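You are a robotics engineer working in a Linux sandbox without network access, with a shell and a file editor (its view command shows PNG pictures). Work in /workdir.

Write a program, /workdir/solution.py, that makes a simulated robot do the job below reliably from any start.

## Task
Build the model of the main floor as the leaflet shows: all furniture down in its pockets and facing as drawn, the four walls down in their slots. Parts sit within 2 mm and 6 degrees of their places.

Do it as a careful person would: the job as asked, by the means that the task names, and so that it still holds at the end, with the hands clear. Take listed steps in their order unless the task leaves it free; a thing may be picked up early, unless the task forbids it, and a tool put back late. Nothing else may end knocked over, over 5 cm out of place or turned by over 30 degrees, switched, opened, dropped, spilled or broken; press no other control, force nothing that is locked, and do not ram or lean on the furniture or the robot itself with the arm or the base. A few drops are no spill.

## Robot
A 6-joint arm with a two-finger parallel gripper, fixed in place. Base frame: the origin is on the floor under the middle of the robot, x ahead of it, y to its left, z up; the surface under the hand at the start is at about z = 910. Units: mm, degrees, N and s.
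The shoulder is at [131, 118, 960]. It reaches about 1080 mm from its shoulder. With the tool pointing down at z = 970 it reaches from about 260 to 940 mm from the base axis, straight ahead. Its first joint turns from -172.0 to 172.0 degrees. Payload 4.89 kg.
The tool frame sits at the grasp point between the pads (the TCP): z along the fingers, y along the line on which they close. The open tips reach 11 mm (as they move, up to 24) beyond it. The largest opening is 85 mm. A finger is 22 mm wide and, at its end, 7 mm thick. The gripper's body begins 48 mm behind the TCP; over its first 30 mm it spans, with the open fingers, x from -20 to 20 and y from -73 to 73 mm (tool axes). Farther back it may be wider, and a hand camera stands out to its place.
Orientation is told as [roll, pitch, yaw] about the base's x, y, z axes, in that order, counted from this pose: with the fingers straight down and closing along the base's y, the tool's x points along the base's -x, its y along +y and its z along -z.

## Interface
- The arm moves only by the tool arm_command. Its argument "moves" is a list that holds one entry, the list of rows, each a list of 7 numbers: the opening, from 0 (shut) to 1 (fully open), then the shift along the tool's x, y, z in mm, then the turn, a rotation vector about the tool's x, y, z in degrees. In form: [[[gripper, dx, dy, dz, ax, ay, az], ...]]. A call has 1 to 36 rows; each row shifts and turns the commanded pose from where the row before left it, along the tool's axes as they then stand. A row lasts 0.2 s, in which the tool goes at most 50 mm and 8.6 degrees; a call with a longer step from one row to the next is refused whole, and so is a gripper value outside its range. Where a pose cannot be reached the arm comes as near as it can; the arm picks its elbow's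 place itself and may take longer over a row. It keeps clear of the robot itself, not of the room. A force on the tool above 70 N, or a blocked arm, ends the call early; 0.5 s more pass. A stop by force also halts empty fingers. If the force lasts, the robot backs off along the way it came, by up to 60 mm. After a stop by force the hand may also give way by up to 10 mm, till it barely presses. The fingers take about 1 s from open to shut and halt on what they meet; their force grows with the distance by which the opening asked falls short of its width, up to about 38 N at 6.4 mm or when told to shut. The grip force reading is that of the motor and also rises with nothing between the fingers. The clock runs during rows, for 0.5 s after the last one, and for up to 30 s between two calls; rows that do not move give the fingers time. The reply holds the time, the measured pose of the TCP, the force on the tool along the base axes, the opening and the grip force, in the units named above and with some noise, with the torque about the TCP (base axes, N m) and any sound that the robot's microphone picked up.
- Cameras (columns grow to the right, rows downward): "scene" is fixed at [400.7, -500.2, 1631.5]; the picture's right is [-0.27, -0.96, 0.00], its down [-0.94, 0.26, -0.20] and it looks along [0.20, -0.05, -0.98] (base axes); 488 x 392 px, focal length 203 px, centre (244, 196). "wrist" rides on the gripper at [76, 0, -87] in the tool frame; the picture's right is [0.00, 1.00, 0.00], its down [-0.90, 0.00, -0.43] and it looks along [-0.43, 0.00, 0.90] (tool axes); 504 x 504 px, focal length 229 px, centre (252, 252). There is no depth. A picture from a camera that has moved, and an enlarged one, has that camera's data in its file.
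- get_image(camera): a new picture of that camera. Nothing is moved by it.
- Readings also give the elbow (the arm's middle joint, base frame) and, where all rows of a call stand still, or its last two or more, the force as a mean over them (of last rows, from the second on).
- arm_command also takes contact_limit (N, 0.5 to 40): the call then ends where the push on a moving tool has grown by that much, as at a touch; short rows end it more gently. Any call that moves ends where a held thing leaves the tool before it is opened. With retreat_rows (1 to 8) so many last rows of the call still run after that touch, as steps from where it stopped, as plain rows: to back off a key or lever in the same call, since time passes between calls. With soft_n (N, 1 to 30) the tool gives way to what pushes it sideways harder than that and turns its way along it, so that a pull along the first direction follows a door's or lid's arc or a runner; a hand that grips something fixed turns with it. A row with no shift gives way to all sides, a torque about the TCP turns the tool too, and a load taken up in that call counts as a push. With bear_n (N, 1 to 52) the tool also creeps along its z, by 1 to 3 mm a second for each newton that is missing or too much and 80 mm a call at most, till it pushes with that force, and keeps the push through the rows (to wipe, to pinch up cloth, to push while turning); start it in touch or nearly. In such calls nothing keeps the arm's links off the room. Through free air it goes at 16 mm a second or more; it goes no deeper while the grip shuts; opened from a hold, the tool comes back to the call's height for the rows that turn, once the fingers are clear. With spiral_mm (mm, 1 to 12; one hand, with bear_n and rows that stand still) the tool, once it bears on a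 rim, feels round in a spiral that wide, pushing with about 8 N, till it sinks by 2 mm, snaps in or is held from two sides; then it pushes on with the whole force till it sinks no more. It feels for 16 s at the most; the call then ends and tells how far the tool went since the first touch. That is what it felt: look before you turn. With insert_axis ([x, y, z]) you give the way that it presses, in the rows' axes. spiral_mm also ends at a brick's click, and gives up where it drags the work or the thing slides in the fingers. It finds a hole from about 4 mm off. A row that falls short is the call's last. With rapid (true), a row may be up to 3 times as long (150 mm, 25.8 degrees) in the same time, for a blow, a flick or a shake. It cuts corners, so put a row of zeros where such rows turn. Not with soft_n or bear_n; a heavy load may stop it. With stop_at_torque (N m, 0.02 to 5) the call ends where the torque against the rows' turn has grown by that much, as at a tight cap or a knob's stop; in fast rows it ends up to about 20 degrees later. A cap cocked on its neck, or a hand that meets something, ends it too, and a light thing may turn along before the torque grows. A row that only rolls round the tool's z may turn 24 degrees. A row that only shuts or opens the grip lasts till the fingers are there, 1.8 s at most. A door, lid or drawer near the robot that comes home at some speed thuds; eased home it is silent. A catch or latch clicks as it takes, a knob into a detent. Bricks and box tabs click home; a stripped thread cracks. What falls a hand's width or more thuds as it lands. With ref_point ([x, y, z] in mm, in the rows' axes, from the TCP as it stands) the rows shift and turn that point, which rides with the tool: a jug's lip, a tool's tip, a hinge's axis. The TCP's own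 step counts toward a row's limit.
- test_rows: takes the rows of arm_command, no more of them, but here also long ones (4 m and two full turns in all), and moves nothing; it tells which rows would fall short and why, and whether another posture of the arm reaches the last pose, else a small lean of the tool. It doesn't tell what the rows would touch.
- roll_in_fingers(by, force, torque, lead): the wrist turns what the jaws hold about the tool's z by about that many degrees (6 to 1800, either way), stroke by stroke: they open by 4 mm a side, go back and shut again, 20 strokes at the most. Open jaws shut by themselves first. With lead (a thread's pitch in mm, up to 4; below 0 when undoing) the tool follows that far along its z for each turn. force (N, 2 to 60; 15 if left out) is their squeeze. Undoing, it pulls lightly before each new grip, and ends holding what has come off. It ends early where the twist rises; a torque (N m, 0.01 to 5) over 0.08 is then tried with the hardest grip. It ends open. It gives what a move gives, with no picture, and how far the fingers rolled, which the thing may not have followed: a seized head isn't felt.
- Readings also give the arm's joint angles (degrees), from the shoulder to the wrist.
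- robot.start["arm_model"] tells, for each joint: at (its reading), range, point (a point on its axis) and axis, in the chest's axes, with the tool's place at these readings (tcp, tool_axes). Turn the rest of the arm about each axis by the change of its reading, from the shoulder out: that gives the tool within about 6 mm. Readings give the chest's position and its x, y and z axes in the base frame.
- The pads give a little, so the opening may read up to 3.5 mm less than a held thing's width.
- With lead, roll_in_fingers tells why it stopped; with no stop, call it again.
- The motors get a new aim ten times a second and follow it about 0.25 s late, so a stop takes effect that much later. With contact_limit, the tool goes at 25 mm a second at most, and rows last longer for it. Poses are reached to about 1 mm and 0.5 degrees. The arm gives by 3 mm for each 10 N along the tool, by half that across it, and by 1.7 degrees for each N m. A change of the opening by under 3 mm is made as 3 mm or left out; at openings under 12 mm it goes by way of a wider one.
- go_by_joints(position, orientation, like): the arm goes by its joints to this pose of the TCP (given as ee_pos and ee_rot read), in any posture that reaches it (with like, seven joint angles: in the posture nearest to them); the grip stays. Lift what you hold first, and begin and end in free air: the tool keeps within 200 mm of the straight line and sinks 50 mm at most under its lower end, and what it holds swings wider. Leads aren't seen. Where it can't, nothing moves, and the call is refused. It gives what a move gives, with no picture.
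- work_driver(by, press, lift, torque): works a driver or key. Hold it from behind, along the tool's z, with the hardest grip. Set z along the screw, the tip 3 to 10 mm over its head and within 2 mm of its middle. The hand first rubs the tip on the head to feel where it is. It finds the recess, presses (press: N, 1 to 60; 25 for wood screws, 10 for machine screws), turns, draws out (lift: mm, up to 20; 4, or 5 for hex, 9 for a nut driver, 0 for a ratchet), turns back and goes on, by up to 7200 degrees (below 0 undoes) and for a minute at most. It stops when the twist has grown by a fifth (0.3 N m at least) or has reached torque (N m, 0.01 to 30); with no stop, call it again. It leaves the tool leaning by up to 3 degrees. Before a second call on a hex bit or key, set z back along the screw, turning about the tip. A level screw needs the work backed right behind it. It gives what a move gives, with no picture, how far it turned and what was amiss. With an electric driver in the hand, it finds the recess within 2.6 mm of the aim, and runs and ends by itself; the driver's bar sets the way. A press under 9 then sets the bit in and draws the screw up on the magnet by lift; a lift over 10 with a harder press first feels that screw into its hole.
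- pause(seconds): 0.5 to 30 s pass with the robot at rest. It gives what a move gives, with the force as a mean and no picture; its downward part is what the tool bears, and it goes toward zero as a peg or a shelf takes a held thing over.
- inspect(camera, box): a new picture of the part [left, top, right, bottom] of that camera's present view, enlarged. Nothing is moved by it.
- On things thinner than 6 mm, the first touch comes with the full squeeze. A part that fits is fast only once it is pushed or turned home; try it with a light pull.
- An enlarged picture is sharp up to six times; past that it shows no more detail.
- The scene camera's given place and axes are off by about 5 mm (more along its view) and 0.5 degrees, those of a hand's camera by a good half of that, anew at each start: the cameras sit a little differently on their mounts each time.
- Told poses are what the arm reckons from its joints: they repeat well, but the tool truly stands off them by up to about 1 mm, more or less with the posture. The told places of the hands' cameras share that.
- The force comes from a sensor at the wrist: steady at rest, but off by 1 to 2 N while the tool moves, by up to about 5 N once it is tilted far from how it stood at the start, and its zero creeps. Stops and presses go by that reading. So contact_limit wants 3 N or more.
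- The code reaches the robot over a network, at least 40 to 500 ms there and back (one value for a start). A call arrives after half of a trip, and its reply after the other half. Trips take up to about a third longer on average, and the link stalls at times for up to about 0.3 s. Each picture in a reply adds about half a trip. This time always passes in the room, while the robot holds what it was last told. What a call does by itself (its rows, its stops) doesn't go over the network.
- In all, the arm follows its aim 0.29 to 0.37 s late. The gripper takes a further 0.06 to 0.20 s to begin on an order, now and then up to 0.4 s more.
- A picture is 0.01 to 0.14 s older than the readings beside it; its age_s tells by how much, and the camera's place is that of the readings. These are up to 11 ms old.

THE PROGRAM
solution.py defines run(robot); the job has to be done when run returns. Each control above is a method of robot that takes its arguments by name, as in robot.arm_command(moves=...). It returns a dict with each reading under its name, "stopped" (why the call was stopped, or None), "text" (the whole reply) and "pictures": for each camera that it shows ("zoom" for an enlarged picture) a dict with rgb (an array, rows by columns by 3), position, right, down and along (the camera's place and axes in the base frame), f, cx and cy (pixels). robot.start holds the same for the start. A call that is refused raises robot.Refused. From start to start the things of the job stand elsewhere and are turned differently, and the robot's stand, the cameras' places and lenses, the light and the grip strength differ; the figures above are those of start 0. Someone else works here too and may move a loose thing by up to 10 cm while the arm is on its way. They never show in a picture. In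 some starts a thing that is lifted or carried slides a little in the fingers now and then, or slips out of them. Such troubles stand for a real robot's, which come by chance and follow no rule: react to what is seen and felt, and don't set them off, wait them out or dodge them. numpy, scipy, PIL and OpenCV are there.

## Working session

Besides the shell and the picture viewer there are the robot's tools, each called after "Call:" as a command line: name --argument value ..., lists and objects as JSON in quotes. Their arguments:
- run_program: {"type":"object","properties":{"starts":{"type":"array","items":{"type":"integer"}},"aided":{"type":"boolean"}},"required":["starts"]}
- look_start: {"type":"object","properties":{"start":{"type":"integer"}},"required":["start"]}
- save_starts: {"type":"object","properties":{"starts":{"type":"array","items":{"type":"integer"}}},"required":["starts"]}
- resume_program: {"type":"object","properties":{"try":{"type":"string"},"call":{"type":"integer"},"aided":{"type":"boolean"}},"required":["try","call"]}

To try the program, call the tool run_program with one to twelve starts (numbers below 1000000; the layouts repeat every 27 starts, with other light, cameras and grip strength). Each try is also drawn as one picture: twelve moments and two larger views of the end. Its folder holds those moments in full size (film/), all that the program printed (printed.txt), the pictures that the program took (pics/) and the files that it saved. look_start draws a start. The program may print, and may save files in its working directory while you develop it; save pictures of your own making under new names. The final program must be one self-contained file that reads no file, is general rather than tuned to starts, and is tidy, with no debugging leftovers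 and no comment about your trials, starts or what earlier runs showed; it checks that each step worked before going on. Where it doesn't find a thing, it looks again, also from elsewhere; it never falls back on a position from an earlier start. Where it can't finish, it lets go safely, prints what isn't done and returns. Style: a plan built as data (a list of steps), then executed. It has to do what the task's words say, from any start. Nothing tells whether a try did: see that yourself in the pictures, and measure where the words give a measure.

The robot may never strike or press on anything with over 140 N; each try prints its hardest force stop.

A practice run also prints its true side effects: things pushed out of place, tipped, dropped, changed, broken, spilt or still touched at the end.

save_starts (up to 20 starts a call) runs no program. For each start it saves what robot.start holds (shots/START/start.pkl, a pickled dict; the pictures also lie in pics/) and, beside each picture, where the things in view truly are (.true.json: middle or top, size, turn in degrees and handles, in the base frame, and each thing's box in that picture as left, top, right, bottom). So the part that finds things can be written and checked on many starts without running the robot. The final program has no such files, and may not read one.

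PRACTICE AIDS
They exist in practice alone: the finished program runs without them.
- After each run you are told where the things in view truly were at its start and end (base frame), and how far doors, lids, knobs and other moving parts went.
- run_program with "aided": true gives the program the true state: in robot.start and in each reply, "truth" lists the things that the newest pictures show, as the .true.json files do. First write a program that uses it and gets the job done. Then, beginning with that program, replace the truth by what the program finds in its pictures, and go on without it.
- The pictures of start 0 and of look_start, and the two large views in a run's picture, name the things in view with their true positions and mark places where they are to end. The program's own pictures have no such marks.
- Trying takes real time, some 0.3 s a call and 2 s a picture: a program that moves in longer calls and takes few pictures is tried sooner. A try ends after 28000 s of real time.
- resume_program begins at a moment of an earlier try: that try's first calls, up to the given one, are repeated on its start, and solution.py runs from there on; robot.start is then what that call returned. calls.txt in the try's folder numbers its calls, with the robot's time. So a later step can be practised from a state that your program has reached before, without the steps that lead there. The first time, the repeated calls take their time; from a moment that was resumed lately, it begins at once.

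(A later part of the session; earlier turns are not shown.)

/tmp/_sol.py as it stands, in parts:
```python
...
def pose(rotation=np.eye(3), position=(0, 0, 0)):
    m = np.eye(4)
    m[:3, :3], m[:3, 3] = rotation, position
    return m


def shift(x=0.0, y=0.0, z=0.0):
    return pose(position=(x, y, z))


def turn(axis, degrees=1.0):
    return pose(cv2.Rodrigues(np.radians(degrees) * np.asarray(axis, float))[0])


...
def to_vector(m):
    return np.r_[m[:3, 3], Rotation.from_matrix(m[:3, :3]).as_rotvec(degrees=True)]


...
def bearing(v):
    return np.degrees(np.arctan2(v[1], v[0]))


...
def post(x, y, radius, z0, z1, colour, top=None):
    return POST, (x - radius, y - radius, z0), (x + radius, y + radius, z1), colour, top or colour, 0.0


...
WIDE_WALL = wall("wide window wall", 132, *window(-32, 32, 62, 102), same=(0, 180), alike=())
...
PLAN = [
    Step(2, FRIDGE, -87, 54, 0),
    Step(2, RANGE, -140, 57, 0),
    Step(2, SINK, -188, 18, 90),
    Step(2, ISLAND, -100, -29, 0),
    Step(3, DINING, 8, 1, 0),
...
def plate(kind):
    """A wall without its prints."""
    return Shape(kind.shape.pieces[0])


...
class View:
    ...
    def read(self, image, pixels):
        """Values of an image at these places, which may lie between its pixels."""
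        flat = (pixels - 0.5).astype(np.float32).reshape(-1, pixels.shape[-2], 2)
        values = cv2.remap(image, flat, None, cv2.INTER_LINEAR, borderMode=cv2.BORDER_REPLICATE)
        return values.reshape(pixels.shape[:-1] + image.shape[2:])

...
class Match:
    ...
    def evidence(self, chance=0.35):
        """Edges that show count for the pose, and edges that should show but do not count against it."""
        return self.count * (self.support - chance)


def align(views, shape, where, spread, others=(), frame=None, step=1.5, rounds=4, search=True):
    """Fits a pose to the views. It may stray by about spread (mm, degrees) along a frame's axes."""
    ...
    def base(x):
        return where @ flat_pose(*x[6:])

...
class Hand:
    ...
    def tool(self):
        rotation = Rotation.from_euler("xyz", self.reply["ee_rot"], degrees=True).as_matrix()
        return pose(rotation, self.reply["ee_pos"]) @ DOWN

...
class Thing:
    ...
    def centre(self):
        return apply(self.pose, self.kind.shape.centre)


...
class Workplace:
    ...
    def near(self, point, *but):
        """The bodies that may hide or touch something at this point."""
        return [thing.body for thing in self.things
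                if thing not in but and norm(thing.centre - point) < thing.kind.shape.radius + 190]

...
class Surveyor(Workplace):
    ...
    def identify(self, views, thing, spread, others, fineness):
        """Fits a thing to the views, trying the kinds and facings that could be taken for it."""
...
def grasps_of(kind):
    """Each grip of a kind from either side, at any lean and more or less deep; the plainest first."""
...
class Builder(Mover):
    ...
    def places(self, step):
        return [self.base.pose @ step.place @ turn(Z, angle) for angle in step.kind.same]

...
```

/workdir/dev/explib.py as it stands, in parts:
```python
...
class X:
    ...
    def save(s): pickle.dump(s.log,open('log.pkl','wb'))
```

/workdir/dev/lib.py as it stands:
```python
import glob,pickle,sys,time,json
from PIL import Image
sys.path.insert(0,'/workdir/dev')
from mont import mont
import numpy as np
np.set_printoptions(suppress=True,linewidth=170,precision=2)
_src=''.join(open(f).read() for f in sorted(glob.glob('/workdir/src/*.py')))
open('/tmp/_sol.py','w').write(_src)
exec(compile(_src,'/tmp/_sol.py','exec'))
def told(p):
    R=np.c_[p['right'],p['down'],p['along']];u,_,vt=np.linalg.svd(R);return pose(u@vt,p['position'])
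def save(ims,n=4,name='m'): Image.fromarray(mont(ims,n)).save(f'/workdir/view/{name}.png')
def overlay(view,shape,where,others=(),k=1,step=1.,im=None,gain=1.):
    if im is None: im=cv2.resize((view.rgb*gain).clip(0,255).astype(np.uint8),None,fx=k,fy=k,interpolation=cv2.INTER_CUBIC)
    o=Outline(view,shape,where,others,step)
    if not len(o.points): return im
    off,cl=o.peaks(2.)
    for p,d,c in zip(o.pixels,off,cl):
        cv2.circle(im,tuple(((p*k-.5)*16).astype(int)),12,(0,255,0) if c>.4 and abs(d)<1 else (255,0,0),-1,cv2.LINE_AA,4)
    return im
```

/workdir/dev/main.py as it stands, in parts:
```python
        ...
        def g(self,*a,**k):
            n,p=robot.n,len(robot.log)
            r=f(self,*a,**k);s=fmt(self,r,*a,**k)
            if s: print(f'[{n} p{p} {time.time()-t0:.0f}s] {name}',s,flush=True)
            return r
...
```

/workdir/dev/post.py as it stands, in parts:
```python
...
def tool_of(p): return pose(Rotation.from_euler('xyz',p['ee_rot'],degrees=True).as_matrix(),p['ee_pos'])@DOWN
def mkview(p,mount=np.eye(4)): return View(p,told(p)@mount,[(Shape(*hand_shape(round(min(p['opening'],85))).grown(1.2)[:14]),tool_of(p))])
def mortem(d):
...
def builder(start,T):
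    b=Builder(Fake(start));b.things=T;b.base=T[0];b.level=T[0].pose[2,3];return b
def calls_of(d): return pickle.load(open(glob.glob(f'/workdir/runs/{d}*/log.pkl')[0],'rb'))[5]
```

View /workdir/view/m.png

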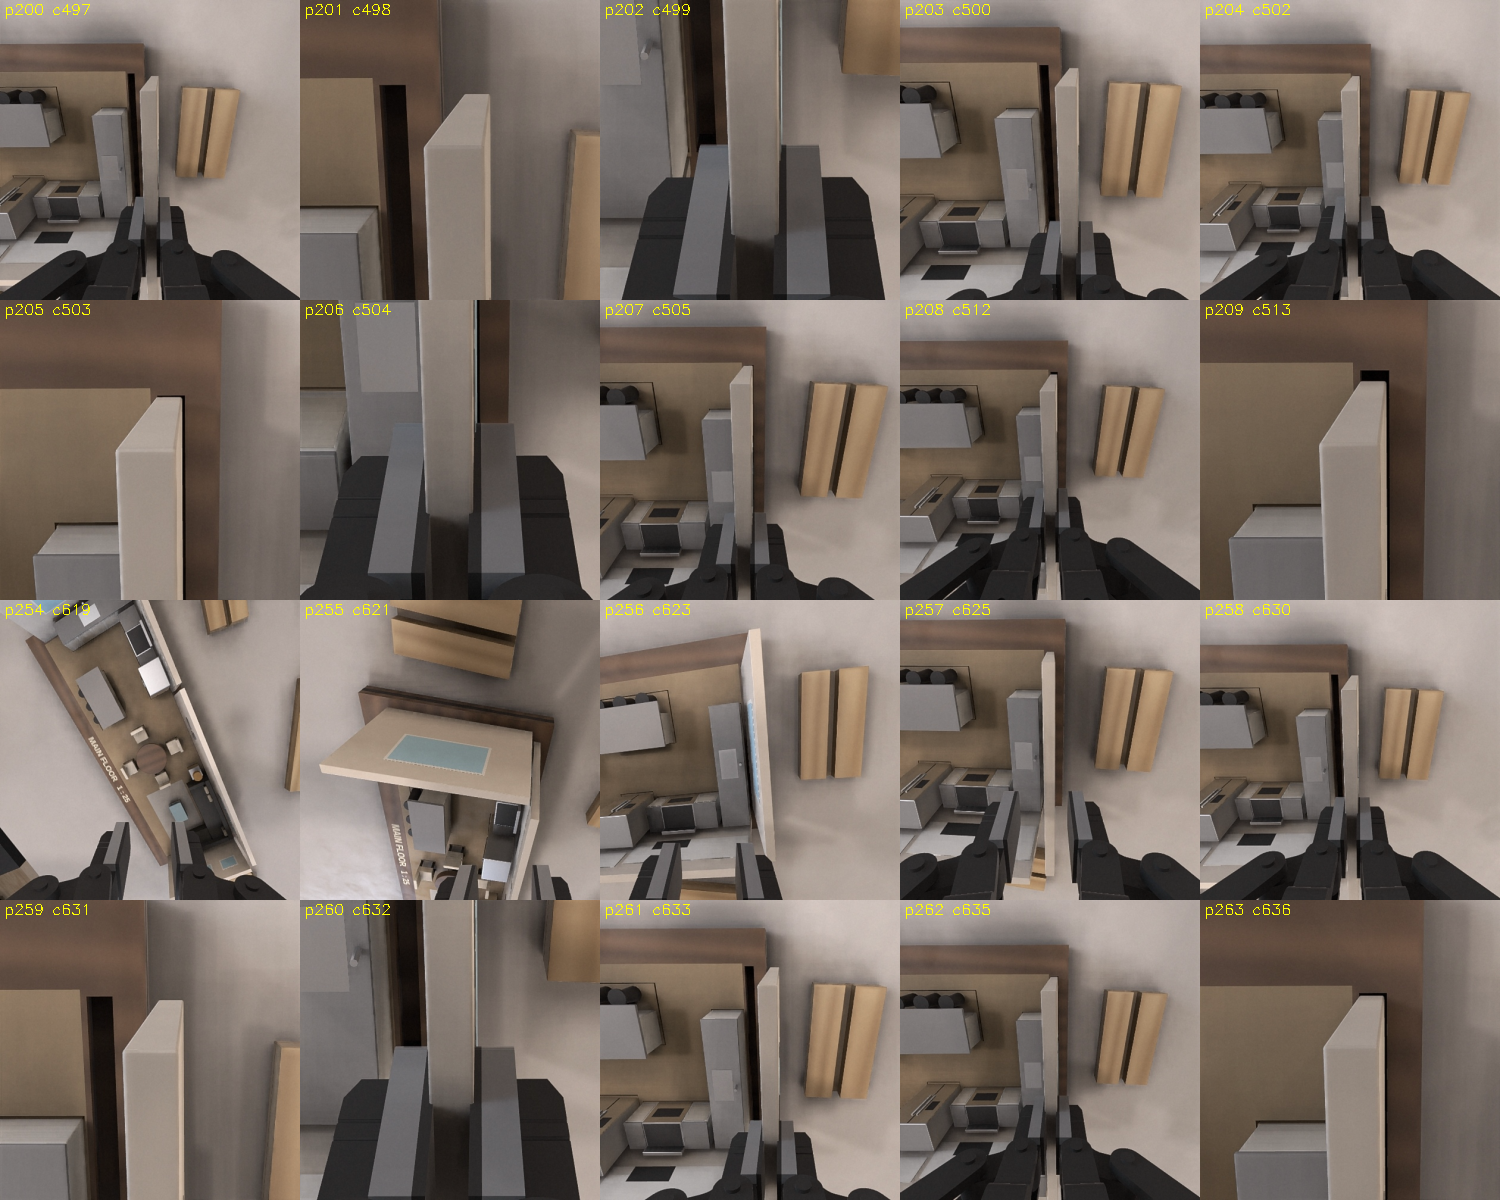

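```bash
cd /workdir && export OMP_NUM_THREADS=1; cat > dev/h1.py <<'E'
exec(open('/workdir/dev/post.py').read())
log,start,mount,T=mortem('027_start56');print(to_vector(mount))
k=WIDE_WALL;g=grasps_of(k)[0];print(g.tool,g.cost)
ims=[]
for i0 in (200,204,258):
    vs=[mkview(p,mount) for p in log[i0:i0+3]];tool=tool_of(log[i0])
    for dz in (0,-7.4):
        w=tool@shift(z=dz)@inv(g.tool);pinch=tool@g.pinch
        m=align(vs,k.shape,w,(0.7, 0.1, 1.5, 0.05, 0.8, 0.1),[],pinch,0.5,rounds=3)
        print(i0,dz,to_vector(inv(pinch)@m.pose@inv(tool@inv(g.tool))@pinch),m.support,m.count,m.evidence(.5))
        if i0==204: ims+=[overlay(v,k.shape,m.pose,step=.5) for v in vs]
save(ims,3)
E
python3 dev/h1.py
```

```text
[ 3.93  1.22 -0.05 -0.23 -0.11  0.18]
[[  1.     0.     0.     0.  ]
 [  0.    -1.     0.     0.  ]
 [  0.     0.    -1.   119.44]
 [  0.     0.     0.     1.  ]] 0.0
200 0 [ 0.9  -0.14 -2.17 -0.07  0.07 -0.23] 0.7469580745273596 568.6643999439466 140.4362652624134
200 -7.4 [ 1.52  0.13 -8.27  0.09 -0.14  0.02] 0.895782846585872 398.1024847635516 157.5621346526272
204 0 [ 1.03 -0.07  0.27 -0.06  0.07  0.06] 0.7578672765760441 547.6527644486805 141.22172687772306
204 -7.4 [ 1.32  0.15 -2.91 -0.03  0.    0.09] 0.7451633655619179 462.78255895949394 113.45732967786623
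258 0 [ 1.09  0.09  0.01  0.04 -0.09  0.11] 0.8091121431908448 442.6552891705793 136.83012513028092
258 -7.4 [ 0.77  0.01 -6.1   0.   -0.04 -0.04] 0.6187745140226829 455.06898797094163 54.05059789304273
```

View /workdir/view/m.png

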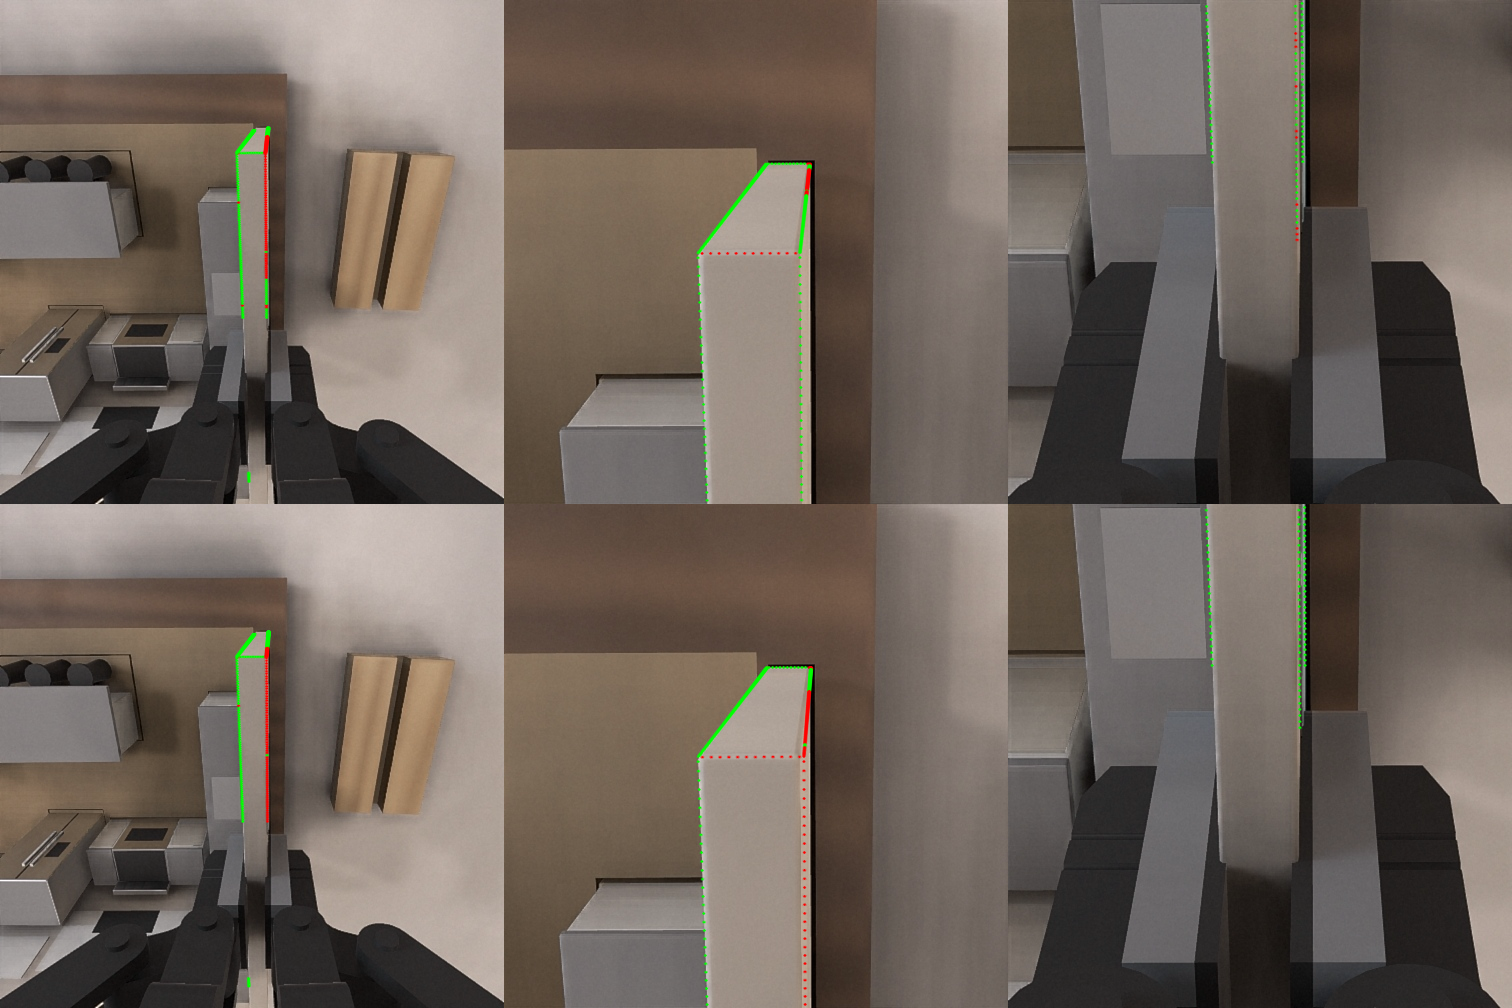

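```bash
cd /workdir && export OMP_NUM_THREADS=1; sed -n '/mirror/,$p' runs/027_start75/full.txt | cut -c1-150 | head -32; cat > dev/h2.py <<'E'
exec(open('/workdir/dev/post.py').read())
log,start,mount,T=mortem('027_start75');print(to_vector(mount));b=builder(start,T);print(b.base.pose[:3,3],bearing(b.base.pose[:,0]))
print([(t.kind.name,t.centre.round().tolist()) for t in T if t.kind.rest])
step=PLAN[13];w=b.places(step)[0];others=[(s.kind.shape,b.places(s)[0]) for s in PLAN if s is not step]+[b.base.body]
ims=[]
for i in (212,213,214,215,216,217):
    v=mkview(log[i],mount);m=align([v],step.kind.shape,w,(1,1,1,3,.5,1),others,w,step.kind.shape.radius/20)
    print(i,log[i]['call'],to_vector(inv(w)@m.pose),m.support,m.count,v.grain);ims.append(overlay(v,step.kind.shape,m.pose,others,step=3))
save(ims,3)
E
python3 dev/h2.py
```

```text
[391 p163 1866s] examine 1 0.82/232 mirror wall [ 908. -315.  978.] yaw -95 up 1.00
[395 p165 1869s] plan lean 40 w6 tw0 cost 4.3+1.5+0.8 
   [405 p168] in hand 3.5 0.3 0.1 0.0 -1.9 0.0
[420 p175 1984s] examine 1 0.88/232 mirror wall off -0.1 0.6 0.1 0.2 -0.1 -0.1
[422 p176 1995s] examine 1 0.74/510 cupboard wall [908. -48. 978.] yaw -74 up 1.00
[426 p178 1997s] plan lean 10 w6 tw0 cost 0.1+0.7+0.7 
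[451 p188 2140s] examine 1 0.83/272 cupboard wall off 0.5 0.2 -0.2 0.1 -0.1 -0.1
[453 p189 2149s] examine 1 0.78/287 wide window wall [808. 145. 978.] yaw -5 up 1.00
[457 p191 2150s] plan lean 0 w6 tw0 cost 0.0+0.5+0.5 
[481 p201 2265s] examine 1 0.81/266 wide window wall off -0.1 0.3 0.1 -0.0 -0.0 -0.1
[483 p202 2274s] examine 1 0.72/322 three window wall [ 728. -481.  979.] yaw -4 up 1.00
[487 p204 2276s] plan lean 0 w6 tw0 cost 0.0+0.6+0.6 
[511 p214 2402s] examine 1 0.77/312 three window wall off -0.3 0.3 -0.1 0.1 -0.0 -0.3
[513 p215 2428s] review cupboard wall
[529 p223 2467s] search missing ['wide window wall']
[535 p226 2519s] search missing []
[519 p218 2519s] examine 0 0.33/207 cupboard wall off 0.5 -0.0 -0.4 0.0 0.0 -0.0
[545 p231 2556s] search missing ['wide window wall']
[552 p234 2617s] search missing ['wide window wall']
[535 p226 2617s] examine 0 0.20/482 wide window wall [836. -22. 982.] yaw -88 up 0.97
[586 p251 2760s] search missing ['wide window wall']
[620 p268 2892s] search missing ['wide window wall']
[650 p282 3026s] search missing []
[660 p287 3078s] search missing ['wide window wall']
[666 p290 3135s] search missing []
[650 p282 3135s] examine 0 0.31/203 cupboard wall [ 814. -171.  998.] yaw 92 up 1.00
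Not done: the cupboard wall of step 5 is not in its place.
[-0.12  1.4   0.62 -0.09 -0.17  0.11]
[ 741.47 -160.45  912.65] -87.37289787744989
[('mirror wall', [820.0, -228.0, 982.0]), ('wide window wall', [735.0, 45.0, 982.0]), ('three window wall', [754.0, -366.0, 982.0]), ('wide window wall', [817.0, -29.0, 992.0])]
212 502 [0. 0. 0. 0. 0. 0.] 0.0 0.0 0.028394423
213 511 [0. 0. 0. 0. 0. 0.] 0.0 0.0 0.030148964
214 513 [0. 0. 0. 0. 0. 0.] 0.0 0.0 0.025693242
215 515 [ 1.13  0.82 -0.22 -3.8   0.1  -0.2 ] 0.8579453502563188 128.55 0.02724386
216 517 [ 0.64  0.85 -0.52 -4.3   0.13 -0.15] 0.8138354151941499 65.45000000000002 0.025594672
217 519 [-0.89  0.49  0.55 -4.44 -0.33 -0.23] 0.7431034420425017 105.28805924304196 0.028415687
```

View /workdir/view/m.png

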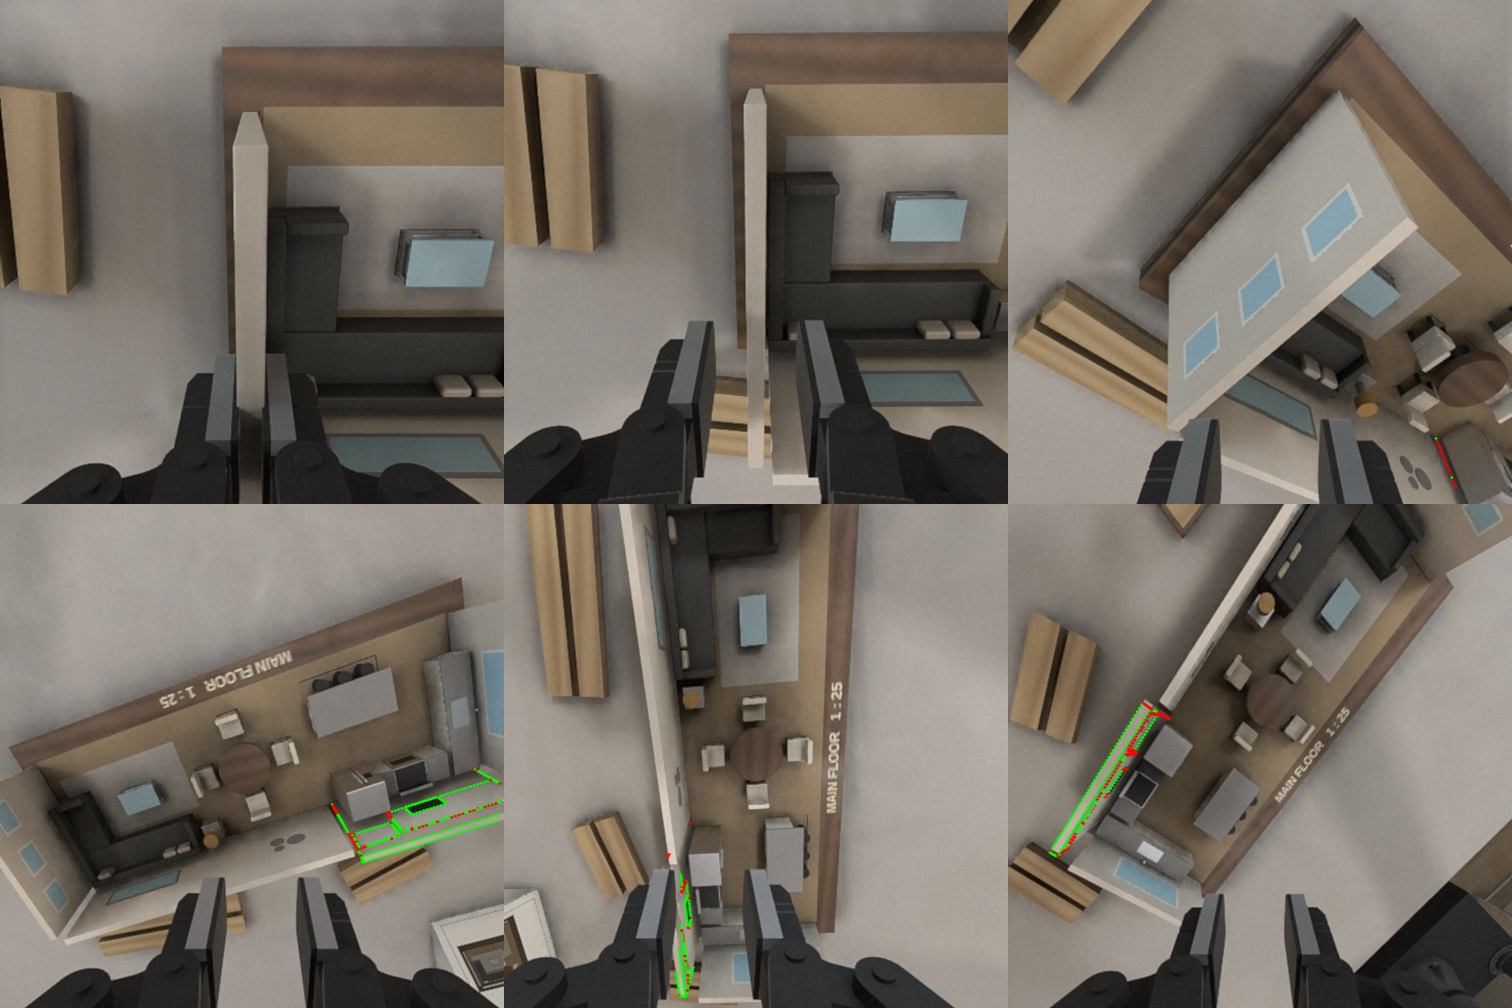

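```bash
cd /workdir && export OMP_NUM_THREADS=1; cat > dev/h3.py <<'E'
exec(open('/workdir/dev/post.py').read())
for run,si,rng in (('027_start75',13,range(187,217)),('027_start56',14,range(234,256))):
  log,start,mount,T=mortem(run);b=builder(start,T);C=calls_of(run)
  step=PLAN[si];w=b.places(step)[0];others=[(s.kind.shape,b.places(s)[0]) for s in PLAN[:si]]+[b.base.body]
  for i in rng:
    v=mkview(log[i],mount);ms=[align([v],step.kind.shape,w@turn(X,a),(1,1,1,.3,.3,.3),others,w,3) for a in (0,-4,4)]
    if ms[0].count>25: print(run[-2:],i,log[i]['call'],'t%.0f'%C[log[i]['call']-2][2].get('time',0),['%.2f/%d'%(m.support,m.count) for m in ms])
C=calls_of('027_start75')
for i in range(446,514):
    n,kw,r=C[i]
    if n=='arm_command': print(i+1,len(kw['moves'][0]),kw.get('contact_limit'),np.array(r['ee_pos']),np.array(r['ee_rot']),np.array(r['contact_force']),r['opening'],(r['stopped'] or '')[:25],r['text'].split('sound')[-1][:40] if 'sound' in r['text'] else '')
E
python3 dev/h3.py
```

```text
75 187 451 t1678 ['0.80/133', '0.36/241', '0.21/132']
75 188 453 t1686 ['0.85/198', '0.31/198', '0.28/211']
75 189 455 t1696 ['0.73/63', '0.28/71', '0.20/65']
75 190 457 t1703 ['0.82/82', '0.23/80', '0.25/40']
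75 191 459 t1712 ['0.85/46', '0.37/45', '0.37/44']
75 192 464 t1724 ['0.90/27', '0.40/24', '0.11/35']
75 200 481 t1791 ['0.57/34', '0.69/30', '0.42/49']
75 201 483 t1800 ['0.42/150', '0.83/200', '0.33/90']
75 215 515 t1932 ['0.30/175', '0.86/186', '0.29/184']
75 216 517 t1939 ['0.34/119', '0.83/84', '0.34/99']
56 234 574 t1956 ['0.72/70', '0.25/142', '0.34/158']
56 235 577 t1968 ['0.92/203', '0.30/207', '0.31/193']
56 237 581 t1985 ['0.78/215', '0.53/208', '0.50/211']
56 252 615 t2117 ['0.51/108', '0.92/95', '0.24/118']
56 253 617 t2123 ['0.85/41', '0.93/39', '0.41/57']
56 254 619 t2125 ['0.43/59', '0.88/48', '0.34/78']
56 255 621 t2144 ['0.36/234', '0.92/229', '0.22/229']
447 1 None [ 812.2  -23.5 1038.6] [  0.   -9.8 -87.6] [ 1.2  0.3 -0.3] 24.1  
448 1 None [ 812.2  -23.5 1038.6] [  0.   -9.7 -87.6] [ 0.6 -0.1 -0.4] 7.9  
449 1 None [ 812.2  -23.5 1038.6] [  0.   -9.7 -87.6] [ 0.9  0.2 -0.3] 24.1  
450 8 None [ 811.4  -19.7 1079.6] [  0.   -9.8 -87.6] [ 0.9  0.  -0.9] 24.1  
452 16 None [ 754.8 -120.9 1096. ] [ 25.5   2.9 -37.7] [ 0.   0.9 -0.2] 24.1  
454 9 None [ 823.5   27.9 1123.5] [ 23.6 -17.8   4.9] [-0.1  0.5 -0.5] 24.1  
456 28 None [ 771.6   69.2 1135.6] [  9.2   1.9 -95.4] [ 0.6  0.2 -0.7] 24.1  
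458 21 None [ 808.3  144.1 1077.5] [ 0.2 -0.1 -5.1] [ 1.3  0.1 -0.4] 24.1  
460 11 6 [ 808.6  144.3 1035.9] [ 0.2  0.  -4.6] [ 0.6  0.2 -0.1] 24.1  
461 1 None [ 808.6  144.3 1036. ] [ 0.2  0.  -4.6] [ 0.8 -0.1 -0.1] 5.9  
462 8 None [ 808.5  144.2 1072.4] [-0.2  0.1 -4.6] [ 1.1  0.5 -1.4] 5.9  
463 6 None [ 737.    68.2 1072.4] [ 0.1 -0.1  2.2] [ 0.8  0.5 -1.3] 5.9  
468 8 6 [ 736.4   45.2 1057.3] [ 0.1 -0.1  2.7] [ 0.4  0.7 -1.2] 5.9  
473 10 None [ 731.3   45.5 1055.7] [-0.2 -3.6  2.7] [ 0.6  0.  -1. ] 5.9  
474 27 None [ 732.3   44.9 1049.3] [ 0.  -4.   2.5] [ 0.8  0.2 -1.2] 5.9  
475 29 8 [ 734.7   44.8 1043.5] [ 0.  -0.2  2.5] [ 1.8  0.  -1.1] 5.9  
476 14 6 [ 736.2   45.  1038.4] [0.2 0.3 2.4] [ 1.8  0.3 -0.7] 5.9 stopped in row 11: the fo 
477 1 None [ 736.2   45.  1038.4] [0.2 0.3 2.4] [ 1.   0.2 -0.3] 24.1  
478 1 None [ 736.2   45.  1038.4] [0.2 0.3 2.4] [0.7 0.6 0. ] 7.9  
479 1 None [ 736.2   45.  1038.4] [0.2 0.3 2.4] [ 0.6  0.5 -0.2] 24.1  
480 8 None [ 736.    45.1 1079.8] [0.2 0.3 2.4] [ 0.4  0.6 -0.8] 24.1  
482 23 None [ 790.7   74.  1138.6] [ -4.  -19.2 -78. ] [ 1.  -0.4 -0.6] 24.1  
484 16 None [ 727.3 -411.9 1119.4] [   8.4  -25.9 -135.5] [ 2.   0.1 -1. ] 24.1  
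486 10 None [ 701.5 -480.  1137.9] [  2.2   2.9 176.8] [ 0.6  0.4 -0.9] 24.1  
488 33 None [ 728.1 -480.1 1077.1] [ 0.1  0.1 -4.4] [ 0.6  0.1 -0.5] 24.1  
490 11 6 [ 728.9 -480.7 1036.1] [-0.5  0.  -4.4] [ 0.6  0.4 -0.1] 24.1  
491 1 None [ 728.9 -480.7 1036.1] [-0.5  0.  -4.4] [ 0.6  0.3 -0.2] 5.9  
492 8 None [ 729.  -480.8 1072.2] [-0.1 -0.2 -4.4] [ 0.7  0.2 -1.3] 5.9  
493 7 None [ 738.9 -381.6 1071.6] [-0.1 -0.1  2.5] [ 0.7 -0.1 -1. ] 5.9  
498 8 6 [ 754.4 -366.7 1059. ] [-0.1 -0.1  2.5] [ 0.8  0.7 -1.2] 5.9  
503 10 None [ 749.4 -366.5 1057.2] [ 0.  -3.9  2.5] [ 1.3  0.5 -1. ] 5.9  
504 27 None [ 749.5 -367.3 1051.9] [ 0.1 -3.9  2.5] [ 0.7  0.4 -0.7] 5.9  
505 30 8 [ 752.8 -366.5 1044.9] [ 0.1 -0.4  2.2] [ 3.2  0.5 -0.1] 5.9  
506 14 6 [ 754.6 -366.2 1038.3] [-0.1  0.4  2.1] [0.6 0.5 0.5] 5.9 stopped in row 13: the fo 
507 1 None [ 754.6 -366.2 1038.3] [-0.1  0.4  2.1] [ 0.4  0.6 -0.2] 24.1  
508 1 None [ 754.6 -366.2 1038.3] [-0.1  0.4  2.1] [0.5 0.6 0.1] 7.9  
509 1 None [ 754.6 -366.2 1038.3] [-0.1  0.4  2.1] [0.6 0.6 0. ] 24.1  
510 8 None [ 754.8 -366.1 1079.4] [0.  0.4 2.1] [ 0.4  0.4 -1.2] 24.1  
512 15 None [ 733.7 -404.8 1134.6] [  7.  -21.2  42.5] [ 0.2  1.  -0.6] 24.1  
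514 11 None [ 733.  -159.6 1227.3] [  2.1   1.  -16.1] [ 0.9  0.2 -0.7] 24.1  
```

```bash
cd /workdir && export OMP_NUM_THREADS=1; cat > dev/h4.py <<'E'
exec(open('/workdir/dev/post.py').read())
log,start,mount,T=mortem('027_start75');b=builder(start,T)
b.things=[b.base]+[Thing(s.kind,b.places(s)[0],step=s) for s in PLAN];t=b.things[14];t.step=None;t.known=True;w=t.pose
vs=[mkview(log[i],mount) for i in (218,219)];others=b.near(t.centre,t);ims=[]
for a in (0,-4):
    m=align(vs,t.kind.shape,w@turn(X,a),(1,1,1,.5,.3,.3),others,w,3);print(a,to_vector(inv(w)@m.pose),m.support,m.count)
ims+=[overlay(v,t.kind.shape,m.pose,others,step=2) for v in vs]
for sp in ((2, 2, 2, 4, 1, 1.5),(5, 5, 5, 6, 6, 8)):
    r=align(vs,plate(t.kind),w,sp,others,w,t.kind.shape.radius/25);print('rough',to_vector(inv(w)@r.pose),r.support,r.count)
    x=replace(t);m=b.identify(vs,x,sp,others,25);print(to_vector(inv(w)@m.pose),m.support,m.count)
save(ims,2)
E
python3 dev/h4.py
```

```text
0 [-0.    0.13 -1.1  -0.62  0.57  0.1 ] 0.33231919246379227 269.47021254725615
-4 [ 0.62  0.9  -1.37 -4.23  0.09 -0.19] 0.7476746144558695 405.3048011377714
rough [-1.29  2.05 -1.46 -3.69  0.05 -0.19] 0.6123395224566189 257.8248386690507
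[-4.16  1.17 -6.13 -0.17 -0.2  -0.12] 0.4896965946328574 216.44535521119784
rough [ 4.11 -2.26  5.75 -1.38 -5.07  1.8 ] 0.2329091866907741 221.65664656699647
[-1.18  3.44 14.64  2.09 -1.2   0.17] 0.4108159606326376 218.9
```

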